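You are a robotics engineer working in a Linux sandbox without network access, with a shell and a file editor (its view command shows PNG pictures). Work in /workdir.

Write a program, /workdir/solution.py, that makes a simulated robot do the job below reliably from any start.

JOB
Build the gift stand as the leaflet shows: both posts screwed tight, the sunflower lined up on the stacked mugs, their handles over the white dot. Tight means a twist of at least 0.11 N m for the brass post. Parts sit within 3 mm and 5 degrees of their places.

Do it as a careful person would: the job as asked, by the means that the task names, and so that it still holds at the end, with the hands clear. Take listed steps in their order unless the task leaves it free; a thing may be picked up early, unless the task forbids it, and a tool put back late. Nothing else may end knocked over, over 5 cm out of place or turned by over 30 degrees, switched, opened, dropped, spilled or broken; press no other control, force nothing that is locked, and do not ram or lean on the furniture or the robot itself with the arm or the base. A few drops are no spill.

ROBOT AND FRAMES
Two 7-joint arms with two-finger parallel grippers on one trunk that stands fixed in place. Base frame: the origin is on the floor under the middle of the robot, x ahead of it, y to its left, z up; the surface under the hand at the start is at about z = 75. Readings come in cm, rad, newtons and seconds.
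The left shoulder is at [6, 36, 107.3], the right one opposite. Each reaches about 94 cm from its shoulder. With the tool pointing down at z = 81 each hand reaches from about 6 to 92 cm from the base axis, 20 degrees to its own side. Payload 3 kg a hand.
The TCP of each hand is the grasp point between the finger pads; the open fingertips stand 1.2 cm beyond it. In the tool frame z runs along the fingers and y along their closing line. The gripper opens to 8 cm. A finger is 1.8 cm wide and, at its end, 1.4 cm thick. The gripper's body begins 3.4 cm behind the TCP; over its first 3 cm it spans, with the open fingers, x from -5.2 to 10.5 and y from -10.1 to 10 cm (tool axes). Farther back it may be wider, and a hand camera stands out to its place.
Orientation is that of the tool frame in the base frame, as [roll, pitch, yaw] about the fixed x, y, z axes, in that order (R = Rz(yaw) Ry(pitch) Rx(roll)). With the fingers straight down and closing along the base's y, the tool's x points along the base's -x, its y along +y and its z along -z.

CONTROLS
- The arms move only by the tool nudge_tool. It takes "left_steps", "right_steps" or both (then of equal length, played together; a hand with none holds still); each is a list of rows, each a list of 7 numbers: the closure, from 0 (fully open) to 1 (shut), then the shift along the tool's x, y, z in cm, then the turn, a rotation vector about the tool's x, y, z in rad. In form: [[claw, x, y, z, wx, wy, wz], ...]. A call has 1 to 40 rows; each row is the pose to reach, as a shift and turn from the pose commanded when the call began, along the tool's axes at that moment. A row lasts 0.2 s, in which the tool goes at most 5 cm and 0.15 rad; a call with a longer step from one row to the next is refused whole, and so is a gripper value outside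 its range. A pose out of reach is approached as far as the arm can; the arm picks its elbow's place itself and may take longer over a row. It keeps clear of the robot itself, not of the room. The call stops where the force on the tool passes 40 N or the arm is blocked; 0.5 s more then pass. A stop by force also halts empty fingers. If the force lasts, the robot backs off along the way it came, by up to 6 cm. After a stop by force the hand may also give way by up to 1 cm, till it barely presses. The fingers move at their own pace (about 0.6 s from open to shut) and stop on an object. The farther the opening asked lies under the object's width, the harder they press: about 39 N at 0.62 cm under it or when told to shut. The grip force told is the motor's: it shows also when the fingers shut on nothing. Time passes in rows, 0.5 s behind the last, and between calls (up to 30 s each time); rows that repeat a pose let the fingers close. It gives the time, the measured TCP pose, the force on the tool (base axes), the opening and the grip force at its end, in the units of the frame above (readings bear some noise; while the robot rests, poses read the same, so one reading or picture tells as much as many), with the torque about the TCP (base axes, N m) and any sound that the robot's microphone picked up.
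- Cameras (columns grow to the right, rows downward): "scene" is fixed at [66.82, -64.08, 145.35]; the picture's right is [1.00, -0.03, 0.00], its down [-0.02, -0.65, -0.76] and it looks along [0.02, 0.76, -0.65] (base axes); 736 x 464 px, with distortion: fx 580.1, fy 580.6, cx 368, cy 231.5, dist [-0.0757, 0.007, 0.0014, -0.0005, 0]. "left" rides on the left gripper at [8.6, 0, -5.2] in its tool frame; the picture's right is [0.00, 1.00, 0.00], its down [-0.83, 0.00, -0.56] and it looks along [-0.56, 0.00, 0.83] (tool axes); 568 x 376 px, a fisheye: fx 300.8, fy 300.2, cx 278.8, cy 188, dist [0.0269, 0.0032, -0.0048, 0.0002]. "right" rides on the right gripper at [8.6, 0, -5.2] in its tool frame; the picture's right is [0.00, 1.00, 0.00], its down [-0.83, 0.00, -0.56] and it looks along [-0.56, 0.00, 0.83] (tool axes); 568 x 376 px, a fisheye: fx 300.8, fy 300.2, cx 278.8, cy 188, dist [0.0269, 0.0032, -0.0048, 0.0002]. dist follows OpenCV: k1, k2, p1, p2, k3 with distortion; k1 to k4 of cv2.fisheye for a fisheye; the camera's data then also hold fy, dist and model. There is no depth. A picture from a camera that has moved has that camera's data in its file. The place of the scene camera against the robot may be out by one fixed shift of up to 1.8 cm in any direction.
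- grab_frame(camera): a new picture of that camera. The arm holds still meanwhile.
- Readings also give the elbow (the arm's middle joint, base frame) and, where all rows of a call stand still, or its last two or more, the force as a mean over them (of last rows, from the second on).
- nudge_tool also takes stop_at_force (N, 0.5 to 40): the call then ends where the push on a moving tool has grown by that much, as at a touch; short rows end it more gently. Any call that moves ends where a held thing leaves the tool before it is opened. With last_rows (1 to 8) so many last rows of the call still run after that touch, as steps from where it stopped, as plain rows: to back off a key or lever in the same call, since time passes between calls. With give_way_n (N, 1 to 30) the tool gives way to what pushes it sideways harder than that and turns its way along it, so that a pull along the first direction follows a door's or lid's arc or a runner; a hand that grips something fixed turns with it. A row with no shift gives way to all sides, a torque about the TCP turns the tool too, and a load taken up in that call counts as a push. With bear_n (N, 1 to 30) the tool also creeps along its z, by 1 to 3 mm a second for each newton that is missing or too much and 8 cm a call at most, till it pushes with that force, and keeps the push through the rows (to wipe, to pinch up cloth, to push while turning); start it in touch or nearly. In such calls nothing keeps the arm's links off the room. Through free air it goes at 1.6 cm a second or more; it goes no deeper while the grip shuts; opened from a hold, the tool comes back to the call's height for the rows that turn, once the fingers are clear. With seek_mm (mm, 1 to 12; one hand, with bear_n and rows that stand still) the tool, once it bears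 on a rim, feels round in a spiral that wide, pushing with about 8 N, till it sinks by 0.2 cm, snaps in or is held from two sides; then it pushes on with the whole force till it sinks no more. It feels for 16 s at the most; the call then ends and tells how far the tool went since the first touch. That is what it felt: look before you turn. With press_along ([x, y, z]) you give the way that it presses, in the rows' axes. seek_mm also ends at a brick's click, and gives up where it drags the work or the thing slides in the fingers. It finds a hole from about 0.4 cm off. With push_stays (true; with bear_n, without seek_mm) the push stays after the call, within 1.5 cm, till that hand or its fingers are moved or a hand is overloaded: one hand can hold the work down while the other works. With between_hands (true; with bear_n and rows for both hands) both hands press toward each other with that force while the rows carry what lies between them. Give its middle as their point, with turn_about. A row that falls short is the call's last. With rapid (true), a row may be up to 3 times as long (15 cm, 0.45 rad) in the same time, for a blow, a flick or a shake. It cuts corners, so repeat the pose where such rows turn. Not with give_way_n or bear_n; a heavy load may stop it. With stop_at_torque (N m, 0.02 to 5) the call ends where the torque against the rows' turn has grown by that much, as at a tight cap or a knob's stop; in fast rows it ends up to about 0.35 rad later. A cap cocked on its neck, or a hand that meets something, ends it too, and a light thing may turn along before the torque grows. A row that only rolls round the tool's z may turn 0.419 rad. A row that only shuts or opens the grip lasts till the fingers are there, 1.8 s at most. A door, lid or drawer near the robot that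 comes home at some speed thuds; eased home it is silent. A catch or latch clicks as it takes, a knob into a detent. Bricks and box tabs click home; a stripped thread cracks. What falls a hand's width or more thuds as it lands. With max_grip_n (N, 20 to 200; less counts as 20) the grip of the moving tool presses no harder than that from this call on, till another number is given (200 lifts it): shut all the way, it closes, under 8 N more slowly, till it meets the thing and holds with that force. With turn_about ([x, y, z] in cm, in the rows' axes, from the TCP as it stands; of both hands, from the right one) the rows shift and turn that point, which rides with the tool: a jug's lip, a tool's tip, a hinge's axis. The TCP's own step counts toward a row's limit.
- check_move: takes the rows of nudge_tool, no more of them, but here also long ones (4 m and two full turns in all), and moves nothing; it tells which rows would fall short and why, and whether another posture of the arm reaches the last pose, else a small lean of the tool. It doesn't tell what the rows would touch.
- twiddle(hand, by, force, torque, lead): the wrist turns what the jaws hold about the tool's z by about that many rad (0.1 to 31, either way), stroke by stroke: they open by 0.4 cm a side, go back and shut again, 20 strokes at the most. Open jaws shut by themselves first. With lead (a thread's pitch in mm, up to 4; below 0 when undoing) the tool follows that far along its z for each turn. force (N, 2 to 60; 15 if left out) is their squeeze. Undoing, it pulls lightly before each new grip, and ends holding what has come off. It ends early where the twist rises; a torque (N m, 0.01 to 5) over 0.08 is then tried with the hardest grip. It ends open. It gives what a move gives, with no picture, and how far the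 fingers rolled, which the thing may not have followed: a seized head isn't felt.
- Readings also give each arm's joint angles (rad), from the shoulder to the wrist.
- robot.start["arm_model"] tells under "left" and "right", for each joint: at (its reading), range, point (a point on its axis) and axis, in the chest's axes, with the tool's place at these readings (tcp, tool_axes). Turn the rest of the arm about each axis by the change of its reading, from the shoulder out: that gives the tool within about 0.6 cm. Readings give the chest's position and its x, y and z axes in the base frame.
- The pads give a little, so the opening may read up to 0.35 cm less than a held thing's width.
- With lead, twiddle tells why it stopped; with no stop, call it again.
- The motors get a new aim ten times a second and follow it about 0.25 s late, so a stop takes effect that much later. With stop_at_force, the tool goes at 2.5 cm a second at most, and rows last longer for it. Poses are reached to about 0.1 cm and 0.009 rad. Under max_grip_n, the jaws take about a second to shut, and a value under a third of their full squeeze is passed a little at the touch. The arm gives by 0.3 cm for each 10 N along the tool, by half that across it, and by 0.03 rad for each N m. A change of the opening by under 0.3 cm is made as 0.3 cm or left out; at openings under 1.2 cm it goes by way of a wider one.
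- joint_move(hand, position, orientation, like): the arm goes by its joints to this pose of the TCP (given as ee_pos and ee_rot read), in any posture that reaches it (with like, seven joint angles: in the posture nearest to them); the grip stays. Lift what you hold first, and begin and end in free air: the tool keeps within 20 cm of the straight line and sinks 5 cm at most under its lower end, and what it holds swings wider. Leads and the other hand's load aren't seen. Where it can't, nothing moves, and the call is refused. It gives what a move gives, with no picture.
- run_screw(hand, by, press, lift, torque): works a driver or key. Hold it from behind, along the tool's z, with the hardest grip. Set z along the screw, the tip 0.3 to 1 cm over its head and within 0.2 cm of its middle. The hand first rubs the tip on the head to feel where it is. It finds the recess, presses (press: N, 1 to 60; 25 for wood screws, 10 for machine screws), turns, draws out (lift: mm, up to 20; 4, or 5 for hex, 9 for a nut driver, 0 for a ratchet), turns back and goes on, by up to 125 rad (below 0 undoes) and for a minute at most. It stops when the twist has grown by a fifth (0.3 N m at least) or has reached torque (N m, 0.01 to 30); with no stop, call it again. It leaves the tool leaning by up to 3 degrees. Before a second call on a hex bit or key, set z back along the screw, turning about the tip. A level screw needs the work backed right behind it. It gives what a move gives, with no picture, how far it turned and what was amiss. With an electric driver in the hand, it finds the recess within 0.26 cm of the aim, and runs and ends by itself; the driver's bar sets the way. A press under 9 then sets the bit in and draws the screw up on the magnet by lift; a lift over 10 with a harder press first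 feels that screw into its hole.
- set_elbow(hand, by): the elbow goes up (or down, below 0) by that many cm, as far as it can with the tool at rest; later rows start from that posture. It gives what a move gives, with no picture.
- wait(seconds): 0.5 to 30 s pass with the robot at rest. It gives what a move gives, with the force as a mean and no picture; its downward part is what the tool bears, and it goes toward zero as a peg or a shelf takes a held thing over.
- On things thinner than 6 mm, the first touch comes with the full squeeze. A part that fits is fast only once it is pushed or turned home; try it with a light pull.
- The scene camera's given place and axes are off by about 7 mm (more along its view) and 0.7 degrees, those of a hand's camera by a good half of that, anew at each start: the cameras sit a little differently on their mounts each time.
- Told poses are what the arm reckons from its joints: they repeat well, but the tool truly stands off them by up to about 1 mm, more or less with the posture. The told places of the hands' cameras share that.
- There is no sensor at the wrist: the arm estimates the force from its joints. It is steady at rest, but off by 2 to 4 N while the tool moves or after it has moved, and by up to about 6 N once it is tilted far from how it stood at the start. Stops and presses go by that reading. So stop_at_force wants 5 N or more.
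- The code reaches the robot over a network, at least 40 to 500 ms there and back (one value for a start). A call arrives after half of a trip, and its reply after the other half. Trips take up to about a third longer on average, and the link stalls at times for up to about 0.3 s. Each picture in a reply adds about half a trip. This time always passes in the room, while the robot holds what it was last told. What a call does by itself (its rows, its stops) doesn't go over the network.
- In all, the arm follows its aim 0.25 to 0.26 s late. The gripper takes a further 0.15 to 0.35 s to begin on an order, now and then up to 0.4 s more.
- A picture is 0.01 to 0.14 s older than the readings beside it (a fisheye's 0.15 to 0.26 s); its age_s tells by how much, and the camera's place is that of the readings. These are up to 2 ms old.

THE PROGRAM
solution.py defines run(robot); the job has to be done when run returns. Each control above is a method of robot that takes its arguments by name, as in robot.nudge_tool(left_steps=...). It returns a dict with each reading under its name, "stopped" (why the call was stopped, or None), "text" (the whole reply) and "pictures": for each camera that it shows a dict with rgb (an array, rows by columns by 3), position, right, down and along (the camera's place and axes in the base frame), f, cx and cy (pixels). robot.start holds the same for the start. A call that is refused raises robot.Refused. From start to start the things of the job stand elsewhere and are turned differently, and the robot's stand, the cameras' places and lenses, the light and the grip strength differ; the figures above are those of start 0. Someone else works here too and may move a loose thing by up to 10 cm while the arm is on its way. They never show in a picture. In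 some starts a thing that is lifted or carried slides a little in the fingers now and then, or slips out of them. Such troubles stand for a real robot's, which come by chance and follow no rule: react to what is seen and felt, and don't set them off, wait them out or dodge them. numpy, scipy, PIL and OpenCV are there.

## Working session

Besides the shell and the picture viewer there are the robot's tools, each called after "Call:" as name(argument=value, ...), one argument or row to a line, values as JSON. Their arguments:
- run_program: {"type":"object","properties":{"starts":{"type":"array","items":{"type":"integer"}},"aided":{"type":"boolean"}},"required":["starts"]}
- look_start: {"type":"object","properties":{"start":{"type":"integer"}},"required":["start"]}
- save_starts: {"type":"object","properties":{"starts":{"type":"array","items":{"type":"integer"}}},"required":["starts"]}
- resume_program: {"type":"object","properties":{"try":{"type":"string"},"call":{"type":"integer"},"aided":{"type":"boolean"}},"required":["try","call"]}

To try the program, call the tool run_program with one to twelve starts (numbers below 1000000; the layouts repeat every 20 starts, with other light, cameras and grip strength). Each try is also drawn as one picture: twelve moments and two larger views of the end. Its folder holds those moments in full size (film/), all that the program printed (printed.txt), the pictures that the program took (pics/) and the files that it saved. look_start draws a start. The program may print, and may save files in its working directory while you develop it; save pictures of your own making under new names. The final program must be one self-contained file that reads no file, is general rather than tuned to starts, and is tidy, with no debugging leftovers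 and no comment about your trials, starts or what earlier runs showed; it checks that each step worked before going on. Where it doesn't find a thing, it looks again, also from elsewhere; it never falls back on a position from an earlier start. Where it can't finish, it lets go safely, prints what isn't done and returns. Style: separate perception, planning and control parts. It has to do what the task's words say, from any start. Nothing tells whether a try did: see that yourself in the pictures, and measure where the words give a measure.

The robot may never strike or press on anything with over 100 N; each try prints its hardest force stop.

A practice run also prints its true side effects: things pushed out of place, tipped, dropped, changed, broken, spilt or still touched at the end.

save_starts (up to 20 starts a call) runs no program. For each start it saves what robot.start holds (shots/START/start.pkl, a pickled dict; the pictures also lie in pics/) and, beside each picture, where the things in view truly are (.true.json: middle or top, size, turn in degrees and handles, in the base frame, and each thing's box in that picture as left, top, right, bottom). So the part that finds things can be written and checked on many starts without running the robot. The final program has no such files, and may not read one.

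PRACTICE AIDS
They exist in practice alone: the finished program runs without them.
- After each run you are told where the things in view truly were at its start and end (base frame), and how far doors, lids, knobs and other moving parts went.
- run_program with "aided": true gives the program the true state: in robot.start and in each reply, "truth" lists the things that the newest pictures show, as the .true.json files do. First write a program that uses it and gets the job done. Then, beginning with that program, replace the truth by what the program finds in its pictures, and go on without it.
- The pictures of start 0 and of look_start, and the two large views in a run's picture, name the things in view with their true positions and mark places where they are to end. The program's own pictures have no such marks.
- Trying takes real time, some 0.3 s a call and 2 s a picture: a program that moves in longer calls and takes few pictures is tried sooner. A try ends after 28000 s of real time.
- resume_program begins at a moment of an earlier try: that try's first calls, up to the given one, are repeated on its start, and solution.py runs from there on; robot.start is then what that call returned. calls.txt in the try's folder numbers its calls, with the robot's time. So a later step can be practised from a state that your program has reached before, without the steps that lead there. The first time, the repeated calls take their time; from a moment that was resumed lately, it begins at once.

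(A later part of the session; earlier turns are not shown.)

```bash
cd /workdir && cat src/f_arm.py src/g_plan.py
```

```text
# ======================================================================================
# Planning: what the arms reach, and ways that keep clear of things
# ======================================================================================

UPPER_ARM, FOREARM, FOREARM_SKEW = 32.66, 39.28, 12.1 * DEG
FLANGE_BACK, WRIST_OFFSET, LINK_RADIUS = 20.7, 8.8, 6.0
ROLL_MIDDLE, ROLL_RANGE, SWIVEL_RANGE = 45 * DEG, 164 * DEG, 150 * DEG
TRAVEL_MARGINS, MARGIN_SLOPES = np.array([1.5, 6.0]), np.array([0.1, 0.4])


@dataclass
class Posture:
    """An arm's posture with the elbow up. Its ease is 1 well within the arm's limits and 0 at one."""
    flange: np.ndarray
    wrist: np.ndarray
    elbow: np.ndarray
    roll: np.ndarray
    ease: np.ndarray


@dataclass(frozen=True)
class Arm:
    """Rolls count about the tool's z, toward the side on which the last joint has more travel."""
    side: str
    sign: int

    @property
    def shoulder(self):
        return np.array([6, 36 * self.sign, 107.3])

    def posture(self, tools):
        fingers = tools[..., :3, 2]
        flange = tools[..., :3, 3] - FLANGE_BACK * fingers
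        forearm = unit(flange - self.shoulder) - 0.2 * Z
        for _ in range(4):
            outward = unit(forearm - dot(forearm, fingers)[..., None] * fingers)
            wrist = flange - WRIST_OFFSET * outward
            stretch, ahead = np.linalg.norm(wrist - self.shoulder, axis=-1), unit(wrist - self.shoulder)
            up = unit(Z - ahead[..., 2:] * ahead)
            cosine = (stretch ** 2 + FOREARM ** 2 - UPPER_ARM ** 2) / (2 * stretch * FOREARM)
            rise = np.arccos(np.minimum(cosine, 1))[..., None]
            forearm = ahead * np.cos(rise + FOREARM_SKEW) - up * np.sin(rise + FOREARM_SKEW)
        elbow = wrist - FOREARM * (ahead * np.cos(rise) - up * np.sin(rise))
        roll = np.arctan2(dot(outward, tools[..., :3, 1]), -dot(outward, tools[..., :3, 0]))
        roll = wrap(self.sign * roll - ROLL_MIDDLE)
        bend = np.arccos(np.clip(dot(forearm, fingers), -1, 1))
        swivel = np.arccos(np.clip(dot(unit(np.cross(forearm, fingers)), np.cross(up, ahead)), -1, 1))
        ease = np.minimum.reduce([(UPPER_ARM + FOREARM - stretch) / 2.5, (ROLL_RANGE - np.abs(roll)) / 0.4,
                                  (bend - 0.1) / 0.45, (SWIVEL_RANGE - swivel) / 0.4, np.ones_like(bend)])
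        return Posture(flange, wrist, elbow, roll + ROLL_MIDDLE, ease)

    def parts(self, tool, opening):
        """The hand and the links behind it, as things."""
        posture = self.posture(tool)
        links = [(posture.flange, posture.wrist), (posture.wrist, posture.elbow)]
        return [Thing("arm", hand_shape(round(opening, 1)), tool),
                *(Thing("arm", shape, pose(start, rot(swing(Z, end - start))))
                  for shape, (start, end) in zip(LINKS, links))]

    def unrolled(self, position, lean):
        azimuth = np.arctan2(*(position - self.shoulder)[1::-1])
        return rot([*lean, 0]) @ rot(Z * azimuth) @ TOOL_DOWN

    def coordinates(self, tool):
        """Position, lean and roll: straight lines in these keep the last joint within its travel."""
        lean = swing(-Z, tool[:3, 2])[:2]
        roll = self.sign * yaw_of(self.unrolled(tool[:3, 3], lean).T @ tool[:3, :3])
        joint = self.posture(tool).roll
        return np.r_[tool[:3, 3], lean, joint + wrap(roll - joint)]

    def leg(self, start, end, step, turn):
        """Poses from one (left out) to another, no further apart than a step and a turn."""
        first, last = self.coordinates(start), self.coordinates(end)
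        count = max(1, int(np.ceil(gap(start, end)[0] / step)))
        while True:
            poses = [pose(at[:3], self.unrolled(at[:3], at[3:5]) @ rot(Z * self.sign * at[5]))
                     for at in np.linspace(first, last, count + 1)]
            widest = max(gap(a, b)[1] for a, b in zip(poses, poses[1:]))
            if widest <= turn:
                return poses[1:]
            count = int(count * widest / turn) + 1


ARMS = [Arm("left", 1), Arm("right", -1)]
LINKS = [Shape([rod(2 * LINK_RADIUS - 1, -4, WRIST_OFFSET + 4)]), Shape([rod(2 * LINK_RADIUS, -4, FOREARM)])]


class Room:
    """The table's height and the things on it that the arms must keep clear of."""

    def __init__(self, table, things):
        self.table, self.points = table, surface_of(things)

    def area(self):
        """The polygon that the things' feet span, which is surely table."""
        return cv2.convexHull(np.float32(self.points[self.points[:, 2] < self.table + 1, :2]))[:, 0]

    def margins(self, arm, tool, opening, load=None):
        """How far an arm and the part that it carries are from the things, and how high over the table."""
        parts = arm.parts(tool, opening) + ([load.at(tool @ load.local)] if load else [])
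        height = min(apply(part.frame, part.shape.corners)[:, 2].min() for part in parts) - self.table
        return np.array([min(separation(part, self.points) for part in parts), height])

    def clearance(self, arm, tool, opening):
        return min(self.margins(arm, tool, opening) * (1, 4))


def detours(arm, tool):
    back = unit((arm.shoulder - tool[:3, 3]) * (1, 1, 0))
    return [shifted(tool, back * far + Z * high) for far in (0, 7, 15) for high in (0, 4, 9, 15, 22)]


def routes(room, arm, start, end, opening, load=None):
    """Yields lists of waypoints from one tool pose to another, the shortest clear one first."""
    ends = [(tool, room.margins(arm, tool, opening, load)) for tool in (start, end)]
    nodes = detours(arm, start) + detours(arm, end)
    last = len(nodes) // 2

    def passable(tool, share):
        need = np.min([TRAVEL_MARGINS, *(have - 0.25 + MARGIN_SLOPES * gap(tool, at)[0] for at, have in ends)], 0)
        return (arm.posture(tool).ease > -0.25
                and np.all(room.margins(arm, tool, opening, load) > np.minimum(need, share * need)))

    @lru_cache(None)
    def clear(first, second, share):
        return first == second or all(passable(tool, share)
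                                      for tool in arm.leg(nodes[first], nodes[second], 1.5, 0.12)[::-1])

    def length(chain):
        return sum(gap(nodes[a], nodes[b])[0] + (a != b) for a, b in zip(chain, chain[1:]))

    chains = sorted(((0, out, back, last) for out in range(last) for back in range(last, len(nodes))), key=length)
    for share in (1.0, 0.4):
        for _, out, back, _ in chains:
            if clear(0, out, share) and clear(back, last, share) and clear(out, back, share):
                yield [nodes[index] for index in dict.fromkeys((out, back, last)) if index]


# ======================================================================================
# Planning: grasps, and transfers of a part from one place to another
# ======================================================================================

PAD_MIDDLE = 0.25
STAND_OFF, LEAST_LIFT = 5.0, 2.0
POST_HOLD = (0, 0, 18.3)
LEAST_CLEARANCE, AMPLE_CLEARANCE, CLEARANCE_WORTH = 0.1, 0.7, 1.5
HOPELESS = -9.0


@dataclass(eq=False)
class Grasp:
    """The tool's pose in a part's frame, the part's width there, and the openings before and after."""
    tool: np.ndarray
    width: float
    opening: float
    release: float
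    merit: float


def grasp(point, azimuth, pitch, camera_up, widths, merit):
    axes = tool_axes(azimuth * DEG, pitch * DEG, camera_up)
    return Grasp(pose(point - PAD_MIDDLE * axes[:, 2], axes), *widths, merit)


def post_grasp(pitch, camera_up):
    return grasp(POST_HOLD, 0, pitch, camera_up, (2.1, 4.5, 3.4), -0.01 * abs(pitch - 25) - 0.2 * camera_up)


def mug_grasps():
    """Grasps across the body and, for a mug at the end of the reach, short ones and ones over the handle."""
    for side in (0, 180):
        for azimuth in range(side - 60, side + 61, 10):
            for pitch in (0, 15, 30, 42, 52):
                yield grasp((0, 0, 3.9), azimuth, pitch, True, (5.5, 8.0, 7.0), -0.01 * abs(pitch - 35))
            for pitch in (10, 20, 30):
                yield grasp((0, 0, 3.9), azimuth, pitch, False, (5.5, 8.0, 7.0), -0.3 - 0.01 * abs(pitch - 15))
            for pitch in (45, 52, 60):
                yield grasp(4.1 * Z - 0.55 * heading(azimuth * DEG), azimuth, pitch, True, (5.5, 8.0, 7.0), -0.6)
        for azimuth, pitch in itertools.product((80, 90, 100), (45, 52, 60)):
            yield grasp((0.9, 0, 3.3), side + azimuth, pitch, True, (7.25, 8.0, 8.0), -0.7)


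def coaster_grasps():
    """Grasps by the faces at the near corner, and from above by the edges."""
    for x, pitch in itertools.product((-2.0, -2.8), (25, 35, 45, 55)):
        yield grasp((x, 0, 6.35), 0, pitch, True, (0.5, 1.4, 1.0), -0.01 * abs(pitch - 40))
    for azimuth, pitch in itertools.product((-90, 90), (0, 10, 20, 30, 40)):
        yield grasp((0, 0, 5.9), azimuth, pitch, False, (7.0, 8.0, 7.8), -0.01 * abs(pitch - 10))


def bar_grasps():
    """Grasps across the bar anywhere along it, also with the fingers barely open for a tight spot."""
    for y, (tips, opening) in itertools.product(np.arange(-11, 11.1, 0.5), ((0.2, 4.0), (0.3, 2.9))):
        for pitch, camera_up in [*((up, True) for up in (0, 15, 30, 40)), *((down, False) for down in (0, 10, 20))]:
            height = tips + (FINGER_TIP - PAD_MIDDLE) * np.cos(pitch * DEG) + 0.9 * np.sin(pitch * DEG)
            merit = 0.2 * (opening - 4) - 0.02 * abs(y) - (0.004 if camera_up else 0.01) * pitch
            yield grasp((0, y, height), -90, pitch, camera_up, (2.4, opening, opening), merit)


def spoon_grasps():
    """Grasps by the bowl's faces, at pitches that leave the handle in the camera's sight."""
    for pitch, camera_up in ((22, True), (32, True), (15, False), (25, False), (35, False)):
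        yield grasp((-0.25, 0, 9.3), 0, pitch, camera_up, (0.4, 1.8, 0.9), -0.01 * abs(pitch - 25) - 0.2 * camera_up)


def turns_about_z(count):
    return np.array([upright((0, 0, 0), 2 * np.pi * index / count) for index in range(count)])


@dataclass
class Seat:
    """On its way down a part meets the rim, then comes to rest, at these heights over its place.

    It goes in when it is off by less than the play.
    """
    rim: float
    rest: float
    play: float


@dataclass
class Handling:
    """How a kind of part is held, which of its poses look alike, and how it is seated on the stand."""
    grasps: list
    symmetries: np.ndarray
    seat: Seat


TABLE_SEAT = Seat(0.0, 0.0, 0.5)
HANDLING = {
    POST: Handling([post_grasp(pitch, True) for pitch in range(25, 46, 5)], turns_about_z(24), Seat(1.2, 0.4, 0.15)),
    MUG: Handling(list(mug_grasps()), turns_about_z(1), Seat(RECESS_DEPTH, 0.0, 0.1)),
    COASTER: Handling(list(coaster_grasps()), turns_about_z(1), Seat(SLOT_DEPTH, 0.0, 0.05)),
    BAR: Handling(list(bar_grasps()), turns_about_z(2), Seat(1.5, 0.0, 0.1)),
    SPOON: Handling(list(spoon_grasps()), turns_about_z(1), Seat(7.3, 0.0, 0.18))}
SCREW_GRASPS = [post_grasp(pitch, up) for pitch in (15, 25, 35, 45) for up in (False, True)]


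@dataclass
class Access:
    """A way for an arm to get at a part in a pose: the grasp, the shift to the stand-off, and the part's lift."""
    arm: Arm
    grasp: Grasp
    frame: np.ndarray
    retreat: np.ndarray
    lift: float
    score: float

    @property
    def tool(self):
        return self.frame @ self.grasp.tool


def ease_at(arm, frames, grasps, lift):
    """For each grasp and frame: the arm's ease at the grasp and with the part lifted."""
    tools = frames[None] @ np.array([one.tool for one in grasps])[:, None]
    return np.minimum(arm.posture(tools).ease, arm.posture(pose(lift * Z) @ tools).ease)


def lift_of(room, part):
    """How far a part must be lifted to come free of what it stands in or between."""
    return next((height for height in np.arange(LEAST_LIFT, 9.1, 0.5)
                 if separation(part.at(shifted(part.frame, height * Z)), room.points) > 1.2), LEAST_LIFT)


class Site:
    """Where a part is to be taken from or put, with the ways to get at it there by each key (arm, grasp).

    The part may also be put tilted about its own y axis, by any of the given tilts. A key counts less for each
    time that it is among the doubted ones. hopes gives the best score that a key can have, as far as is known.
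    """

    def __init__(self, room, part, taking, lift=None, tilts=(0.0,), grasps=None, doubted=()):
        grasps, symmetries = grasps or HANDLING[part.shape].grasps, HANDLING[part.shape].symmetries
        self.room, self.part, self.taking, self.lift = room, part, taking, lift or lift_of(room, part)
        self.frames = np.concatenate([part.frame @ pose(rotation=rot(Y * tilt)) @ symmetries for tilt in tilts])
        merits = np.repeat(-3 * np.abs(tilts), len(symmetries))
        self.scores, self.found = {}, {}
        for arm in ARMS:
            for one, ease in zip(grasps, ease_at(arm, self.frames, grasps, self.lift)):
                if ease.max() > 0:
                    merit = merits + one.merit - 0.5 * doubted.count((arm, one))
                    self.scores[arm, one] = np.where(ease > 0, np.sqrt(np.abs(ease)) + merit, HOPELESS)
        self.hopes = {key: scores.max() + CLEARANCE_WORTH for key, scores in self.scores.items()}

    def access(self, key):
        if key not in self.found:
            best, scores = None, self.scores[key]
            for index in np.argsort(-scores):
                if scores[index] > HOPELESS and (best is None or best.score < scores[index] + CLEARANCE_WORTH - 0.1):
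                    new = self.examine(*key, self.frames[index], scores[index])
                    best = new if new and (best is None or new.score > best.score) else best
            self.found[key], self.hopes[key] = best, best.score if best else HOPELESS
        return self.found[key]

    def examine(self, arm, one, frame, score):
        tool, opening = frame @ one.tool, one.opening if self.taking else one.release
        if separation(Thing("hand", hand_shape(opening), tool), self.room.points, LEAST_CLEARANCE) < LEAST_CLEARANCE:
            return None
        own = self.part.at(frame).surface()

        def clearance(shifts, opening, least, leaving):
            for there in (shifted(tool, shift) for shift in shifts):
                if least > LEAST_CLEARANCE:
                    least = min(least, self.room.clearance(arm, there, opening))
                    if leaving:
                        apart = separation(arm.parts(there, opening)[0], own, AMPLE_CLEARANCE)
                        least = least if apart > (opening - one.width) / 2 - 0.05 else min(least, apart)
            return least

        least = clearance([0 * Z], opening, AMPLE_CLEARANCE, True)
        least = clearance(np.outer((0.3, 1), self.lift * Z), one.width, least, False)
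        best, retreat = LEAST_CLEARANCE, None
        for way in (-tool[:3, 2], Z, unit(-tool[:3, 2] * (1, 1, 0) + 0.2 * Z)):
            if best < least - 0.03 and arm.posture(shifted(tool, STAND_OFF * way)).ease > 0:
                have = clearance(np.outer((0.8, 2.2, STAND_OFF), way), opening, least, True)
                best, retreat = (have, STAND_OFF * way) if have > best + 0.02 else (best, retreat)
        if retreat is not None:
            return Access(arm, one, frame, retreat, self.lift, score + CLEARANCE_WORTH * best / AMPLE_CLEARANCE)

    def leading(self, count):
        """Some of the best accesses."""
        keys = sorted(self.hopes, key=self.hopes.get, reverse=True)
        return list(itertools.islice(filter(None, map(self.access, keys)), count))

    def best(self):
        """The score of the best access."""
        while self.hopes and (key := max(self.hopes, key=self.hopes.get)) not in self.found:
            self.access(key)
        return max(self.hopes.values(), default=HOPELESS)


@dataclass
class Transfer:
    pick: Access
    put: Access
    score: float


@dataclass
class Move:
    """A part's move to a place on the stand, with the best way to make it if there is any."""
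    source: Site
    target: Site
    place: np.ndarray
    way: Transfer

    @property
    def score(self):
        return self.way.score if self.way else HOPELESS


def joint_score(*scores):
    return 0.7 * min(scores) + 0.15 * sum(scores) if min(scores) > HOPELESS else HOPELESS


def transfers(source, target):
    """Yields the ways to carry a part between two sites with one grasp, the best first."""
    def hope(key):
        return joint_score(source.hopes.get(key, HOPELESS), target.hopes[key])

    hopes = {key: hope(key) for key in target.hopes if hope(key) > HOPELESS}
    while hopes:
        key = max(hopes, key=hopes.get)
        expected = hopes.pop(key)
        if source.access(key) and target.access(key):
            if hope(key) > expected - 0.05:
                yield Transfer(source.access(key), target.access(key), hope(key))
            else:
                hopes[key] = hope(key)


def depth_in(area, points):
    return min(cv2.pointPolygonTest(area, (float(x), float(y)), True) for x, y, _ in points)


def free_spots(room, part, area):
    """Upright poses of a part on free table within an area, and how roomy each is."""
    low = room.points[room.points[:, 2] < room.table + 10] * (1, 1, 0)
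    places = [np.r_[area.mean(0), 0] + shift for shift in lattice(0.7 * np.ptp(area, axis=0), 2.0)]
    spots = [part.at(pose(place + room.table * Z) @ turn)
             for place in places if depth_in(area, [place]) > 1.5 and np.linalg.norm(low - place, axis=1).min() > 2.5
             for turn in turns_about_z(24)[:24 // len(HANDLING[part.shape].symmetries)]]
    spots = [spot for spot in spots if depth_in(area, apply(spot.frame, part.shape.corners)) > -4]
    space = np.array([separation(spot, room.points, 5) for spot in spots])
    return np.array([spot.frame for spot in spots])[space > 1.3], space[space > 1.3]


def stopover(source, target, area):
    """The best transfer to a free spot in an area of the table, scored with the way on from there to the target."""
    part, symmetries = source.part, HANDLING[source.part.shape].symmetries
    spots, space = free_spots(target.room, part, area)
    frames, ends = (spots[:, None] @ symmetries).reshape(-1, 4, 4), []
    for site in (source, target):
        hope = np.full(len(spots), HOPELESS)
        for end in site.leading(40):
            ease = ease_at(end.arm, frames, [end.grasp], LEAST_LIFT).reshape(len(spots), -1).max(1)
            score = np.minimum(end.score, CLEARANCE_WORTH + ease + end.grasp.merit) + 0.1 * ease
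            hope = np.maximum(hope, np.where(ease > 0.2, score, HOPELESS))
        ends.append(hope)
    hopes, best = np.min(ends, 0) + 0.05 * (np.sum(ends, 0) + space), None
    for _ in range(40):
        index = np.argmax(hopes)
        if hopes[index] < -5 or best and best.score > hopes[index] - 0.6:
            break
        spot = part.at(spots[index])
        alike = np.linalg.norm((spots - spots[index])[:, :2, (0, 3)] * (8, 1), axis=(1, 2)) < 4.5
        hopes[alike], hopes[index] = hopes[alike] - 0.15, HOPELESS
        onward = next(transfers(Site(target.room, spot, True), target), None)
        there = onward and next(transfers(source, Site(source.room, spot, False)), None)
        if there and not (best and best.score > joint_score(there.score, onward.score)):
            best = replace(there, score=joint_score(there.score, onward.score))
    return best


@dataclass
class Drag:
    """Shut fingertips bear on a part at this tool pose, and draw it along by the shift."""
    arm: Arm
    tool: np.ndarray
    shift: np.ndarray


def presses(room, bar, shift):
    """Yields the drags that shift a bar, as (score, drag)."""
    for arm, turn, y, lean in itertools.product(ARMS, turns_about_z(2), range(-10, 11, 2), range(-20, 21, 5)):
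        axes = tool_axes(0, lean * DEG)
        tool = bar.frame @ turn @ pose((0, y, 1.2) - FINGER_TIP * axes[:, 2], axes)
        path = [shifted(tool, share * shift) for share in np.linspace(0, 1, 7)]
        path += [shifted(end, height * Z) for end in (path[0], path[-1]) for height in (2, STAND_OFF)]
        if arm.posture(np.array(path)).ease.min() > 0.3:
            least = min(room.clearance(arm, there, 0.0) for there in path)
            lead = np.dot(tool[:3, 3] - bar.position, unit(shift))
            if least > LEAST_CLEARANCE:
                yield min(least, 1.0) + 0.03 * lead - 0.015 * abs(lean), Drag(arm, tool, shift)


def drag_of(room, bar, area):
    """The shortest drag, if there is one, that draws a hemmed-in bar lengthwise to where it is well grasped."""
    for length in sorted(range(-12, 13), key=abs)[1:]:
        there = bar.at(shifted(bar.frame, length * bar.frame[:3, 1]))
        if separation(there, room.points) > -0.1 and depth_in(area, [there.position]) > 3:
            if Site(room, there, True).best() > 1.5:
                for _, drag in best_first(presses(room, bar, there.position - bar.position)):
                    return drag


def stroke_of(site):
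    """The accesses along the best clockwise arc, a multiple of 30 degrees long, on which an arm can turn a post."""
    arcs = [(0, [])]
    for (arm, one), scores in site.scores.items():
        rolls = arm.posture(site.frames @ one.tool).roll
        ways = [site.examine(arm, one, frame, score) if score > HOPELESS else None
                for frame, score in zip(site.frames, scores)]
        for start, count in itertools.product(range(len(ways)), (3, 5, 7)):
            indices = start - np.arange(count)
            arc, haste = [ways[index] for index in indices], np.abs(np.diff(rolls[indices])).max()
            if all(arc) and haste < 0.65:
                arcs.append((min(way.score for way in arc) + 0.3 * count - haste, arc))
    return best_first(arcs)[0][1]


# Where the hands' cameras look over the kit from: the eye's place from the base, azimuth, pitch, camera up.
SURVEYS = {
    "left": [((-20, 8, 29), -15, 0, False), ((-6, 18, 30), -105, 0, False),
             ((-2, 14, 35), -10, 34, True), ((-16, 10, 32), -10, 34, True)],
    "right": [((-24, -24, 29), 30, 0, False), ((-10, -34, 31), 100, 0, False),
              ((-2, -12, 36), 15, 34, True), ((-15, -10, 33), 15, 34, True)]}


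def lookout(arm, eye, azimuth, pitch, camera_up):
    """The tool pose that puts the camera at the eye, turned off the azimuth as far as the arm needs."""
    turns = [tool_axes((azimuth + off) * DEG, pitch * DEG, camera_up) for off in (0, 10, -10, 20, -20, 35, -35)]
    tools = [pose(eye - axes @ CAMERA[:3, 3], axes) for axes in turns]
    return max(tools, key=lambda tool: min(arm.posture(tool).ease, 0.3))


def parking(arm, tool):
    """A pose out of the other arm's and the fixed camera's way, with the hand rolled much as it is."""
    roll = np.clip(arm.coordinates(tool)[5], 0, np.pi)
    position = np.array([46, 41 * arm.sign, 106])
    return pose(position, arm.unrolled(position, (0, 0)) @ rot(Z * arm.sign * roll))
```

```bash
cd /workdir && cat src/h_control.py src/i_job.py
```

```text
# ======================================================================================
# Control: one hand
# ======================================================================================

MOST_ROWS, WIDEST_TURN = 40, 2.0
TRAVEL_STEP, TRAVEL_TURN = 3.0, 0.12
TOUCH_FORCE = 6.0
LEAST_PLAY = 0.08
STROKE_STEP, THREAD_TURNS, TIGHT_TWIST = 7.5 * DEG, 4, 0.13
GIVE = 0.02


class Mishap(Exception):
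    """A step went wrong in a way that looking again and trying again may put right."""

    def __init__(self, what, lost=None):
        super().__init__(what)
        self.lost = lost


class Hand:
    """Moves an arm by tool poses in the base frame, and keeps its latest readings.

    aim is the commanded pose, frame the measured one, and load the part that it holds.
    """

    def __init__(self, robot, arm):
        self.robot, self.arm, self.mount = robot, arm, Offset()
        self.load, self.load_width, self.opening = None, 0.0, FULL_OPENING
        self.read(robot.start)
        self.aim = self.frame

    def read(self, reply):
        position, angles, self.force, self.torque, self.width = (
            reply[f"{self.arm.side}_{name}"] for name in ("ee_pos", "ee_rot", "force", "wrist_torque", "grip_width"))
        self.frame = pose(position, Rotation.from_euler("xyz", angles).as_matrix())
        self.stopped = reply.get("stopped")

    def rows(self, poses, openings):
        """The poses as rows for the robot, with turns that grow on past half a revolution."""
        rows, turn = [], np.zeros(3)
        for step, opening in zip(inverse(self.aim) @ np.array(poses), openings):
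            short = rotvec_of(step)
            turn = min(short, short - 2 * np.pi * unit(short), key=lambda other: np.linalg.norm(other - turn))
            rows.append([1 - opening / FULL_OPENING, *step[:3, 3].tolist(), *turn.tolist()])
        return {f"{self.arm.side}_steps": rows}

    def play(self, poses, openings=None, **options):
        """Goes through the poses; tells whether the last one was reached without a stop."""
        openings = openings or [self.opening] * len(poses)
        while poses:
            chunk = list(itertools.takewhile(lambda tool: gap(self.aim, tool)[1] < WIDEST_TURN, poses[:MOST_ROWS]))
            poses, widths, openings = poses[len(chunk):], openings[:len(chunk)], openings[len(chunk):]
            self.read(self.robot.nudge_tool(**self.rows(chunk, widths), **options))
            self.aim = self.reached([self.aim, *chunk]) if self.stopped else chunk[-1]
            self.opening = widths[-1]
            self.check_load()
            distance, angle = gap(self.aim, self.frame)
            if distance > 0.6 or angle > 0.05:
                self.aim = self.frame
                return False
            if self.stopped:
                return False
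        return True

    def check_load(self):
        if self.load and self.width < self.load_width / 2:
            part = self.load
            self.unload()
            raise Mishap(f"the {part.name} slipped out of the fingers", lost=part)

    def take(self, part, grasp):
        """Notes a part as held by a grasp, with the fingers having centred it along their closing line."""
        miss = inverse(part.frame @ grasp.tool) @ self.frame
        held = grasp.tool @ pose(miss[:3, 3] * (1, 0, 1), rot(rotvec_of(miss) * Y))
        self.load, self.load_width, part.carrier, part.local = part, self.width, self, inverse(held)

    def unload(self):
        if self.load:
            self.load.ride(None)
        self.load = None

    def reached(self, path):
        """The pose on a path that is nearest to the measured one, which is what a stop leaves commanded."""
        poses = [between(a, b, share) for a, b in zip(path, path[1:]) for share in np.linspace(0, 1, 11)]
        return min(poses, key=lambda tool: np.dot(gap(tool, self.frame), (1, 10)))

    def rest(self):
        """Lets the arm come to rest, and brings the aim toward the pose that is then measured."""
        self.read(self.robot.wait(seconds=0.8))
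        self.aim = between(self.aim, self.frame, 0.3)
        self.check_load()

    def grip(self, opening):
        if opening != self.opening:
            self.play([self.aim], [opening])

    def release(self, opening, retreat):
        self.unload()
        self.grip(opening)
        self.slide(shifted(self.aim, retreat), force=10.0)

    def wrench(self):
        """The level force on the tool and the torque about the vertical, at rest."""
        self.read(self.robot.wait(seconds=0.5))
        return np.r_[self.force[:2], self.torque[2]]

    def bear(self, poses, force, **options):
        """Goes through poses while bearing down with a force."""
        self.play(poses, bear_n=force, press_along=(-Z @ self.aim[:3, :3]).tolist(), **options)
        self.aim = self.frame

    def slide(self, goal, step=0.5, force=None):
        """Goes straight to a pose, or until the push has grown by a force; tells whether it got there."""
        distance, angle = gap(self.aim, goal)
        count = int(max(distance / step, angle / (0.1 * min(step, 1)))) + 1
        poses = [between(self.aim, goal, share) for share in np.linspace(0, 1, count + 1)[1:]]
        return self.play(poses, **({"stop_at_force": force} if force else {}))

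    def lower(self, goal, seat):
        """Lowers the load into a seat, whose heights count from a tool pose; tells whether it went in."""
        def seated():
            return self.frame[2, 3] - goal[2, 3] < seat.rest + 0.22

        heights = [seat.rim + 0.4]
        while heights[-1] > seat.rest - 0.5:
            heights.append(heights[-1] - (0.3 if seat.rest + 0.6 < heights[-1] < seat.rim - 0.4 else 0.1))
        path = [shifted(goal, height * Z) for height in heights]
        if self.slide(path[0], 0.3, TOUCH_FORCE):
            self.play(path[1:], stop_at_force=TOUCH_FORCE)
        if not seated() and seat.play < LEAST_PLAY:
            self.bear([self.aim] * 2, 8.0, seek_mm=4)
        return seated()

    def set_down(self, table):
        height = apply(self.load.frame, self.load.shape.corners)[:, 2].min() - table
        self.slide(shifted(self.aim, -height * Z), 0.4, TOUCH_FORCE)
        self.release(min(self.width + 1, FULL_OPENING), STAND_OFF * Z)

    def drag(self, drag):
        """Bears with the shut fingertips on a thing, draws it along, and rises off it."""
        self.slide(shifted(drag.tool, 0.5 * Z), 0.5, TOUCH_FORCE)
        self.slide(shifted(drag.tool, -0.5 * Z), 0.1, TOUCH_FORCE)
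        shares = np.linspace(0, 1, min(MOST_ROWS, int(np.linalg.norm(drag.shift) / 0.25)))
        self.bear([shifted(self.aim, share * drag.shift) for share in shares], TOUCH_FORCE)
        self.slide(shifted(self.aim, STAND_OFF * Z))

    def stroke(self, path, steps, grasp):
        """Turns a post by some steps of a path and lets go; gives the push and the twist that it bore back."""
        behind = min(range(len(path)), key=lambda index: gap(path[index], self.aim)[1])
        shut = [*path[:steps + 1], path[steps]]
        done = self.play([*path[behind::-1], *shut], [grasp.release] * (behind + 1) + [0.0] * len(shut))
        if not done or abs(self.width - grasp.width) > 0.5:
            raise Mishap("a stroke on the post went wrong")
        held = self.wrench()
        self.grip(grasp.release)
        return held - self.wrench()

    def tighten(self, path, grasp):
        """Screws in a post by strokes along a path of poses, a stroke step apart; tells whether it got tight.

        The path follows the post's push, so as to stay on its axis. Once the post is home, the fingers slip on it.
        """
        longest, felt = len(path) - 1, 0
        running = [longest] * round(THREAD_TURNS * 2 * np.pi / STROKE_STEP / longest)
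        tightening = [max(2, min(longest, 8) - count % 4) for count in range(24)]
        for count, steps in enumerate(running + tightening, 1 - len(running)):
            *push, twist = self.stroke(path, steps, grasp)
            path = [shifted(tool, GIVE * np.r_[push, 0]) for tool in path]
            felt += count > 0 and twist > TIGHT_TWIST
            if felt >= 2 and count >= 3:
                return True
        return False

    def along(self, waypoints):
        legs = zip([self.aim, *waypoints], waypoints)
        return [tool for start, end in legs for tool in (*self.arm.leg(start, end, TRAVEL_STEP, TRAVEL_TURN), end)]

    def reaches(self, poses):
        rows = self.rows(poses[::-(len(poses) // MOST_ROWS + 1)][::-1], itertools.repeat(self.opening))
        return "fall short" not in self.robot.check_move(**rows)["text"]

    def travel(self, goal, room):
        """Goes to a pose by a way that keeps clear of the room."""
        ways = routes(room, self.arm, self.aim, goal, self.width, self.load)
        paths = (self.along(waypoints) for waypoints in itertools.islice(ways, 8))
        path = next(filter(self.reaches, paths), None)
        if not path:
            raise Mishap(f"the {self.arm.side} arm has no clear way")
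        if not self.play(path):
            raise Mishap(f"the {self.arm.side} arm was stopped on its way")


# ======================================================================================
# The job
# ======================================================================================

HOVER = 1.0
PLACE_SLACK, TURN_SLACK = 0.3, 3.5 * DEG
FAIR_SCORE, WORTHWHILE = 1.25, 0.3
PATIENCE = 8
DITHER = [(0, 0), (0, 0), (0, 1), (0, -1), (1, 0), (-1, 0), (1, 1), (-1, -1), (1, -1), (-1, 1), (0, 2), (0, -2)]
PARTS = [name for names, _ in STEPS for name in names]


class Job:
    """things is what is known to be on the table; placed gives the place of each part that is on the stand."""

    def __init__(self, robot):
        self.robot, self.mount = robot, Offset()
        self.hands = {arm: Hand(robot, arm) for arm in ARMS}
        self.things, self.placed, self.area = {}, {}, None
        self.tried, self.loose_post, self.last_loss = [], None, TABLE_GUESS

    @property
    def base(self):
        return self.things["base"]

    def room(self, without=None, moved=()):
        """The room without one named thing, and with some parts as if they were moved."""
        things = {**self.things, **{part.name: part for part in moved}}
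        return Room(self.base.position[2] - BASE_HEIGHT, [things[name] for name in things if name != without])

    def park(self, hand, room):
        goal = parking(hand.arm, hand.aim)
        if gap(hand.aim, goal)[0] > 1:
            hand.travel(goal, room)

    def take_turn(self, arm):
        """The arm's hand, once the other one is out of its way."""
        for other in self.hands.values():
            if other.arm != arm:
                self.park(other, self.room())
        return self.hands[arm]

    # Looking

    def look(self, hand=None):
        """A view from a hand's camera, once the hand rests, or from the fixed camera."""
        if hand:
            hand.rest()
        camera = hand.arm.side if hand else "scene"
        picture = self.robot.grab_frame(camera=camera)["pictures"][camera]
        arms = [part for other in self.hands.values() for part in other.arm.parts(other.frame, other.width)]
        return View(picture, hand and hand.frame, (hand or self).mount, arms, self.things)

    def inspect(self, hand, on_stand):
        """Views from a hand and from the fixed camera; at the stand, that is refitted to them."""
        views = [self.look(hand), self.look()]
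        if on_stand and track_stand(views, self.base) < 0.25:
            raise Mishap("the stand does not show")
        return views

    def survey(self):
        """Finds the base, looks over the table around it from both hands, and finds the kit in those views."""
        overhead = Room(TABLE_GUESS[2] + 22, [])
        for hand in self.hands.values():
            self.park(hand, overhead)
        fixed = self.look()
        views = [fixed]
        for _ in range(3):
            base, views = find_base(views), []
            for hand in self.hands.values():
                for eye, *turn in SURVEYS[hand.arm.side]:
                    hand.travel(lookout(hand.arm, base.position + eye, *turn), overhead)
                    views.append(self.look(hand))
                self.park(hand, overhead)
            if calibrate(views, base):
                break
        else:
            raise Mishap("the base was not found")
        self.things["base"] = base
        find_kit(views, self.things)
        calibrate_fixed(fixed)
        self.area = self.room().area()

    def search(self, attempt):
        """Looks for missing parts from one lookout after another, and from other ones with each attempt."""
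        centre = self.base.position + 4 * Z + 4 * heading(2.4 * attempt)
        lookouts = [(arm, lookout(arm, centre + eye, *turn)) for arm in ARMS for eye, *turn in SURVEYS[arm.side]]
        lookouts.sort(key=lambda entry: np.linalg.norm((entry[1] @ CAMERA)[:3, 3] - self.last_loss))
        views = []
        while missing := [name for name in PARTS if name not in self.things]:
            if not lookouts:
                raise Mishap(f"the {missing[0]} was not found")
            arm, tool = lookouts.pop(0)
            hand = self.take_turn(arm)
            hand.travel(tool, self.room())
            views = [self.look(hand), *views[:2]]
            find_kit([*views, self.look()], self.things)

    # Handling one part

    def approach(self, part, access):
        """Brings the open fingers around a part; gives the hand."""
        hand = self.take_turn(access.arm)
        self.tried.append((access.arm, access.grasp))
        hand.grip(access.grasp.opening)
        hand.travel(shifted(access.tool, access.retreat), self.room())
        part.frame = access.frame
        if part.carrier:
            self.inspect(hand, True)
        elif track_resting([self.look(hand)], part) < 0.4:
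            raise Mishap(f"the {part.name} is not where it was", lost=part)
        distance, angle = gap(part.frame, access.frame)
        if distance > 1.0 or angle > 0.2:
            self.tried.clear()
            raise Mishap(f"the {part.name} lies otherwise than planned")
        turn = rot(Z * yaw_of(part.frame @ inverse(access.frame)))
        tool = pose((part.frame @ access.grasp.tool)[:3, 3], turn @ access.tool[:3, :3])
        hand.slide(shifted(tool, access.retreat), 1.0)
        if not hand.slide(tool, force=8.0):
            hand.slide(shifted(tool, access.retreat))
            raise Mishap(f"the fingers met something on their way to the {part.name}")
        return hand

    def put(self, hand, access, seat, on_stand):
        """Seats the held part, lets go of it, and looks whether it sits there."""
        part = hand.load
        place = part.at(access.frame)
        place.ride(self.base if on_stand else None)

        def tool(shift):
            return shifted(place.frame, shift) @ inverse(part.local)

        hover = access.lift * Z
        hand.travel(tool(hover), self.room(part.name))
        for offset in DITHER:
            if track_held(self.inspect(hand, on_stand), part) < 0.3:
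                raise Mishap(f"the {part.name} does not show in the fingers")
            distance, angle = gap(hand.aim, tool(hover))
            if distance > 0.7 or angle > 0.06:
                hand.travel(tool(hover), self.room(part.name))
            elif hand.lower(tool([*np.multiply(offset, seat.play), 0]), seat):
                break
            else:
                hand.slide(tool(hover), 0.4, 2 * TOUCH_FORCE)
        else:
            raise Mishap(f"the {part.name} does not go into its seat")
        hand.release(access.grasp.release, access.retreat)
        views = self.inspect(hand, on_stand)
        seated = part.at(upright(place.position + seat.rest * Z, yaw_of(place.frame)))
        if track_released(views, part, seated.frame) < 0.35:
            raise Mishap(f"the {part.name} did not stay where it was put", lost=part)
        off = np.linalg.norm(part.centre - seated.centre) > PLACE_SLACK or gap(part.frame, seated.frame)[1] > TURN_SLACK
        if on_stand and off:
            raise Mishap(f"the {part.name} sits off its place")

    def carry(self, part, way, seat):
        """Takes a part and puts it; if that fails with the part in the hand, puts it back."""
        hand, grasp = self.approach(part, way.pick), way.pick.grasp
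        hand.grip(0.0)
        if abs(hand.width - grasp.width + 0.1) > 0.35:
            hand.release(grasp.opening, way.pick.retreat)
            raise Mishap(f"the fingers did not get hold of the {part.name}")
        hand.take(part, grasp)
        origin = replace(way.pick, frame=part.frame)
        try:
            if not hand.slide(shifted(hand.aim, origin.lift * Z), force=15.0):
                raise Mishap(f"the {part.name} did not come free")
            self.put(hand, way.put, seat, seat is not TABLE_SEAT)
        except Mishap:
            if hand.load:
                self.put(hand, origin, Seat(origin.lift - HOVER, 0.0, 0.12), False)
            raise

    def screw(self, post):
        """Runs a post down its thread, and strokes on until the fingers slip on it with more twist than is asked."""
        arc = stroke_of(Site(self.room(post.name), post, True, 0.1, grasps=SCREW_GRASPS, doubted=self.tried))
        if not arc:
            raise Mishap(f"no arm can turn the {post.name}")
        hand = self.approach(post, arc[0])
        path = [turned(hand.aim, -Z * STROKE_STEP * index, apply(post.frame, POST_HOLD))
                for index in range(2 * len(arc) - 1)]
        while len(path) > 5 and not hand.reaches(path):
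            path = path[:-2]
        try:
            tight = hand.tighten(path, arc[0].grasp)
        finally:
            hand.release(arc[0].grasp.opening, min(arc, key=lambda way: gap(way.tool, hand.frame)[1]).retreat)
        if not tight:
            raise Mishap(f"the {post.name} did not get tight")
        post.local = self.placed[post.name]
        self.inspect(hand, True)

    def draw_out(self, bar):
        """Drags a bar that no grasp gets at to where one does; tells whether there was a way to."""
        drag = drag_of(self.room(bar.name), bar, self.area)
        if drag:
            hand = self.take_turn(drag.arm)
            hand.grip(0.0)
            hand.travel(shifted(drag.tool, STAND_OFF * Z), self.room())
            hand.drag(drag)
            bar.frame = shifted(bar.frame, drag.shift)
            if track_resting([self.look(hand), self.look()], bar) < 0.4:
                raise Mishap("the bar did not follow the fingers", lost=bar)
        return drag is not None

    # The leaflet's steps

    def source(self, part, moved=()):
        return Site(self.room(part.name, moved), part, True, doubted=self.tried)

    def target(self, part, place, moved=()):
        tilts = np.array((0, -3, -6) if part.shape is BAR else (0,)) * DEG
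        hover = HANDLING[part.shape].seat.rim + HOVER
        return Site(self.room(part.name, moved), part.at(self.base.frame @ place), False, hover, tilts)

    def moves(self, parts, places, moved=()):
        """For each of the places, the best move of each of some like parts to it."""
        sources = [self.source(part, moved) for part in parts]
        targets = [self.target(parts[0], place, moved) for place in places]
        return [[Move(source, target, place, next(transfers(source, target), None)) for source in sources]
                for target, place in zip(targets, places)]

    def next_move(self, parts, places):
        """The best move to the hardest place or, of the last two, the first of the best pair of moves."""
        def pair_score(move):
            part = move.source.part
            last = self.moves([other for other in parts if other is not part],
                              [place for place in places if place is not move.place],
                              [part.at(self.base.frame @ move.place)])[0][0]
            return joint_score(move.score, last.score), move.score

        table = self.moves(parts, places)
        if len(parts) == 2:
            return max(itertools.chain(*table), key=lambda move: (move.way is not None, *pair_score(move)))
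        return min((max(row, key=lambda move: move.score) for row in table), key=lambda move: move.score)

    def stage(self, source, target, score):
        """Moves a part to a spot from where it goes to the target with a clearly better score, if there is one."""
        way = stopover(source, target, self.area)
        if way and way.score > score + WORTHWHILE:
            self.carry(source.part, way, TABLE_SEAT)
            self.tried.clear()
            return True

    def make_way(self, step):
        """Moves to a stopover each later part that would be hard to get at once a step's parts are on the stand."""
        names, places = STEPS[step]
        coming = [self.things[name].at(self.base.frame @ place) for name, place in zip(names, places)]
        for (name, *_), (place, *_) in STEPS[step + 1:]:
            part = self.things[name]
            if part.shape in (MUG, BAR) and (later := self.source(part, coming).best()) < FAIR_SCORE:
                if (source := self.source(part)).best() > later + WORTHWHILE:
                    self.stage(source, self.target(part, place, coming), later)

    def advance(self, move):
        """Brings a part to its place or, where it is hard to get there, nearer to that."""
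        part = move.source.part
        if move.score < FAIR_SCORE and part.shape in (MUG, BAR) and self.stage(move.source, move.target, move.score):
            return
        if not move.way:
            if part.shape is BAR and self.draw_out(part):
                return
            raise Mishap(f"no grasp brings the {part.name} to its place")
        self.carry(part, move.way, HANDLING[part.shape].seat)
        part.ride(self.base)
        self.placed[part.name] = move.place
        if part.shape is POST:
            self.loose_post, part.local = part, shifted(move.place, HANDLING[POST].seat.rest * Z)
        self.tried.clear()

    def work_on(self, step):
        names, places = STEPS[step]
        if self.loose_post:
            self.screw(self.loose_post)
            self.loose_post = None
            self.tried.clear()
            return
        taken = [self.placed[name] for name in names if name in self.placed]
        if not taken:
            self.make_way(step)
        self.advance(self.next_move([self.things[name] for name in names if name not in self.placed],
                                    [place for place in places if not any(place is other for other in taken)]))

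    def undone(self):
        return [name for name in PARTS if name not in self.placed or self.things[name] is self.loose_post]

    def recover(self, mishap):
        if mishap.lost:
            self.tried.clear()
            self.last_loss = self.things.pop(mishap.lost.name).position
            hand = min(self.hands.values(), key=lambda hand: np.linalg.norm(hand.frame[:3, 3] - self.last_loss))
            hand.slide(shifted(hand.aim, 6 * Z), force=10.0)

    def build(self):
        for step, (names, _) in enumerate(STEPS):
            mishaps, rounds = 0, itertools.count()
            while set(names) & set(self.undone()):
                try:
                    self.search(mishaps)
                    self.work_on(step)
                except Mishap as mishap:
                    mishaps += 1
                    if mishaps > PATIENCE or any(hand.load for hand in self.hands.values()):
                        raise
                    self.recover(mishap)
                if next(rounds) > 3 * PATIENCE:
                    raise Mishap(f"the {names[0]} gets no nearer to its place")

    def finish(self):
        """Sets down what is still held, and takes the hands away."""
        for hand in self.hands.values():
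            if hand.load:
                hand.set_down(self.room().table)
        for hand in self.hands.values():
            if self.things:
                self.park(hand, self.room())


def run(robot):
    job = Job(robot)
    for stages in ((job.survey, job.build), (job.finish,)):
        try:
            for stage in stages:
                stage()
        except (Mishap, robot.Refused) as trouble:
            print(f"Stopped: {trouble}.")
    print(f"Not done: {', '.join(job.undone())}." if job.undone() else "The gift stand is built.")
```

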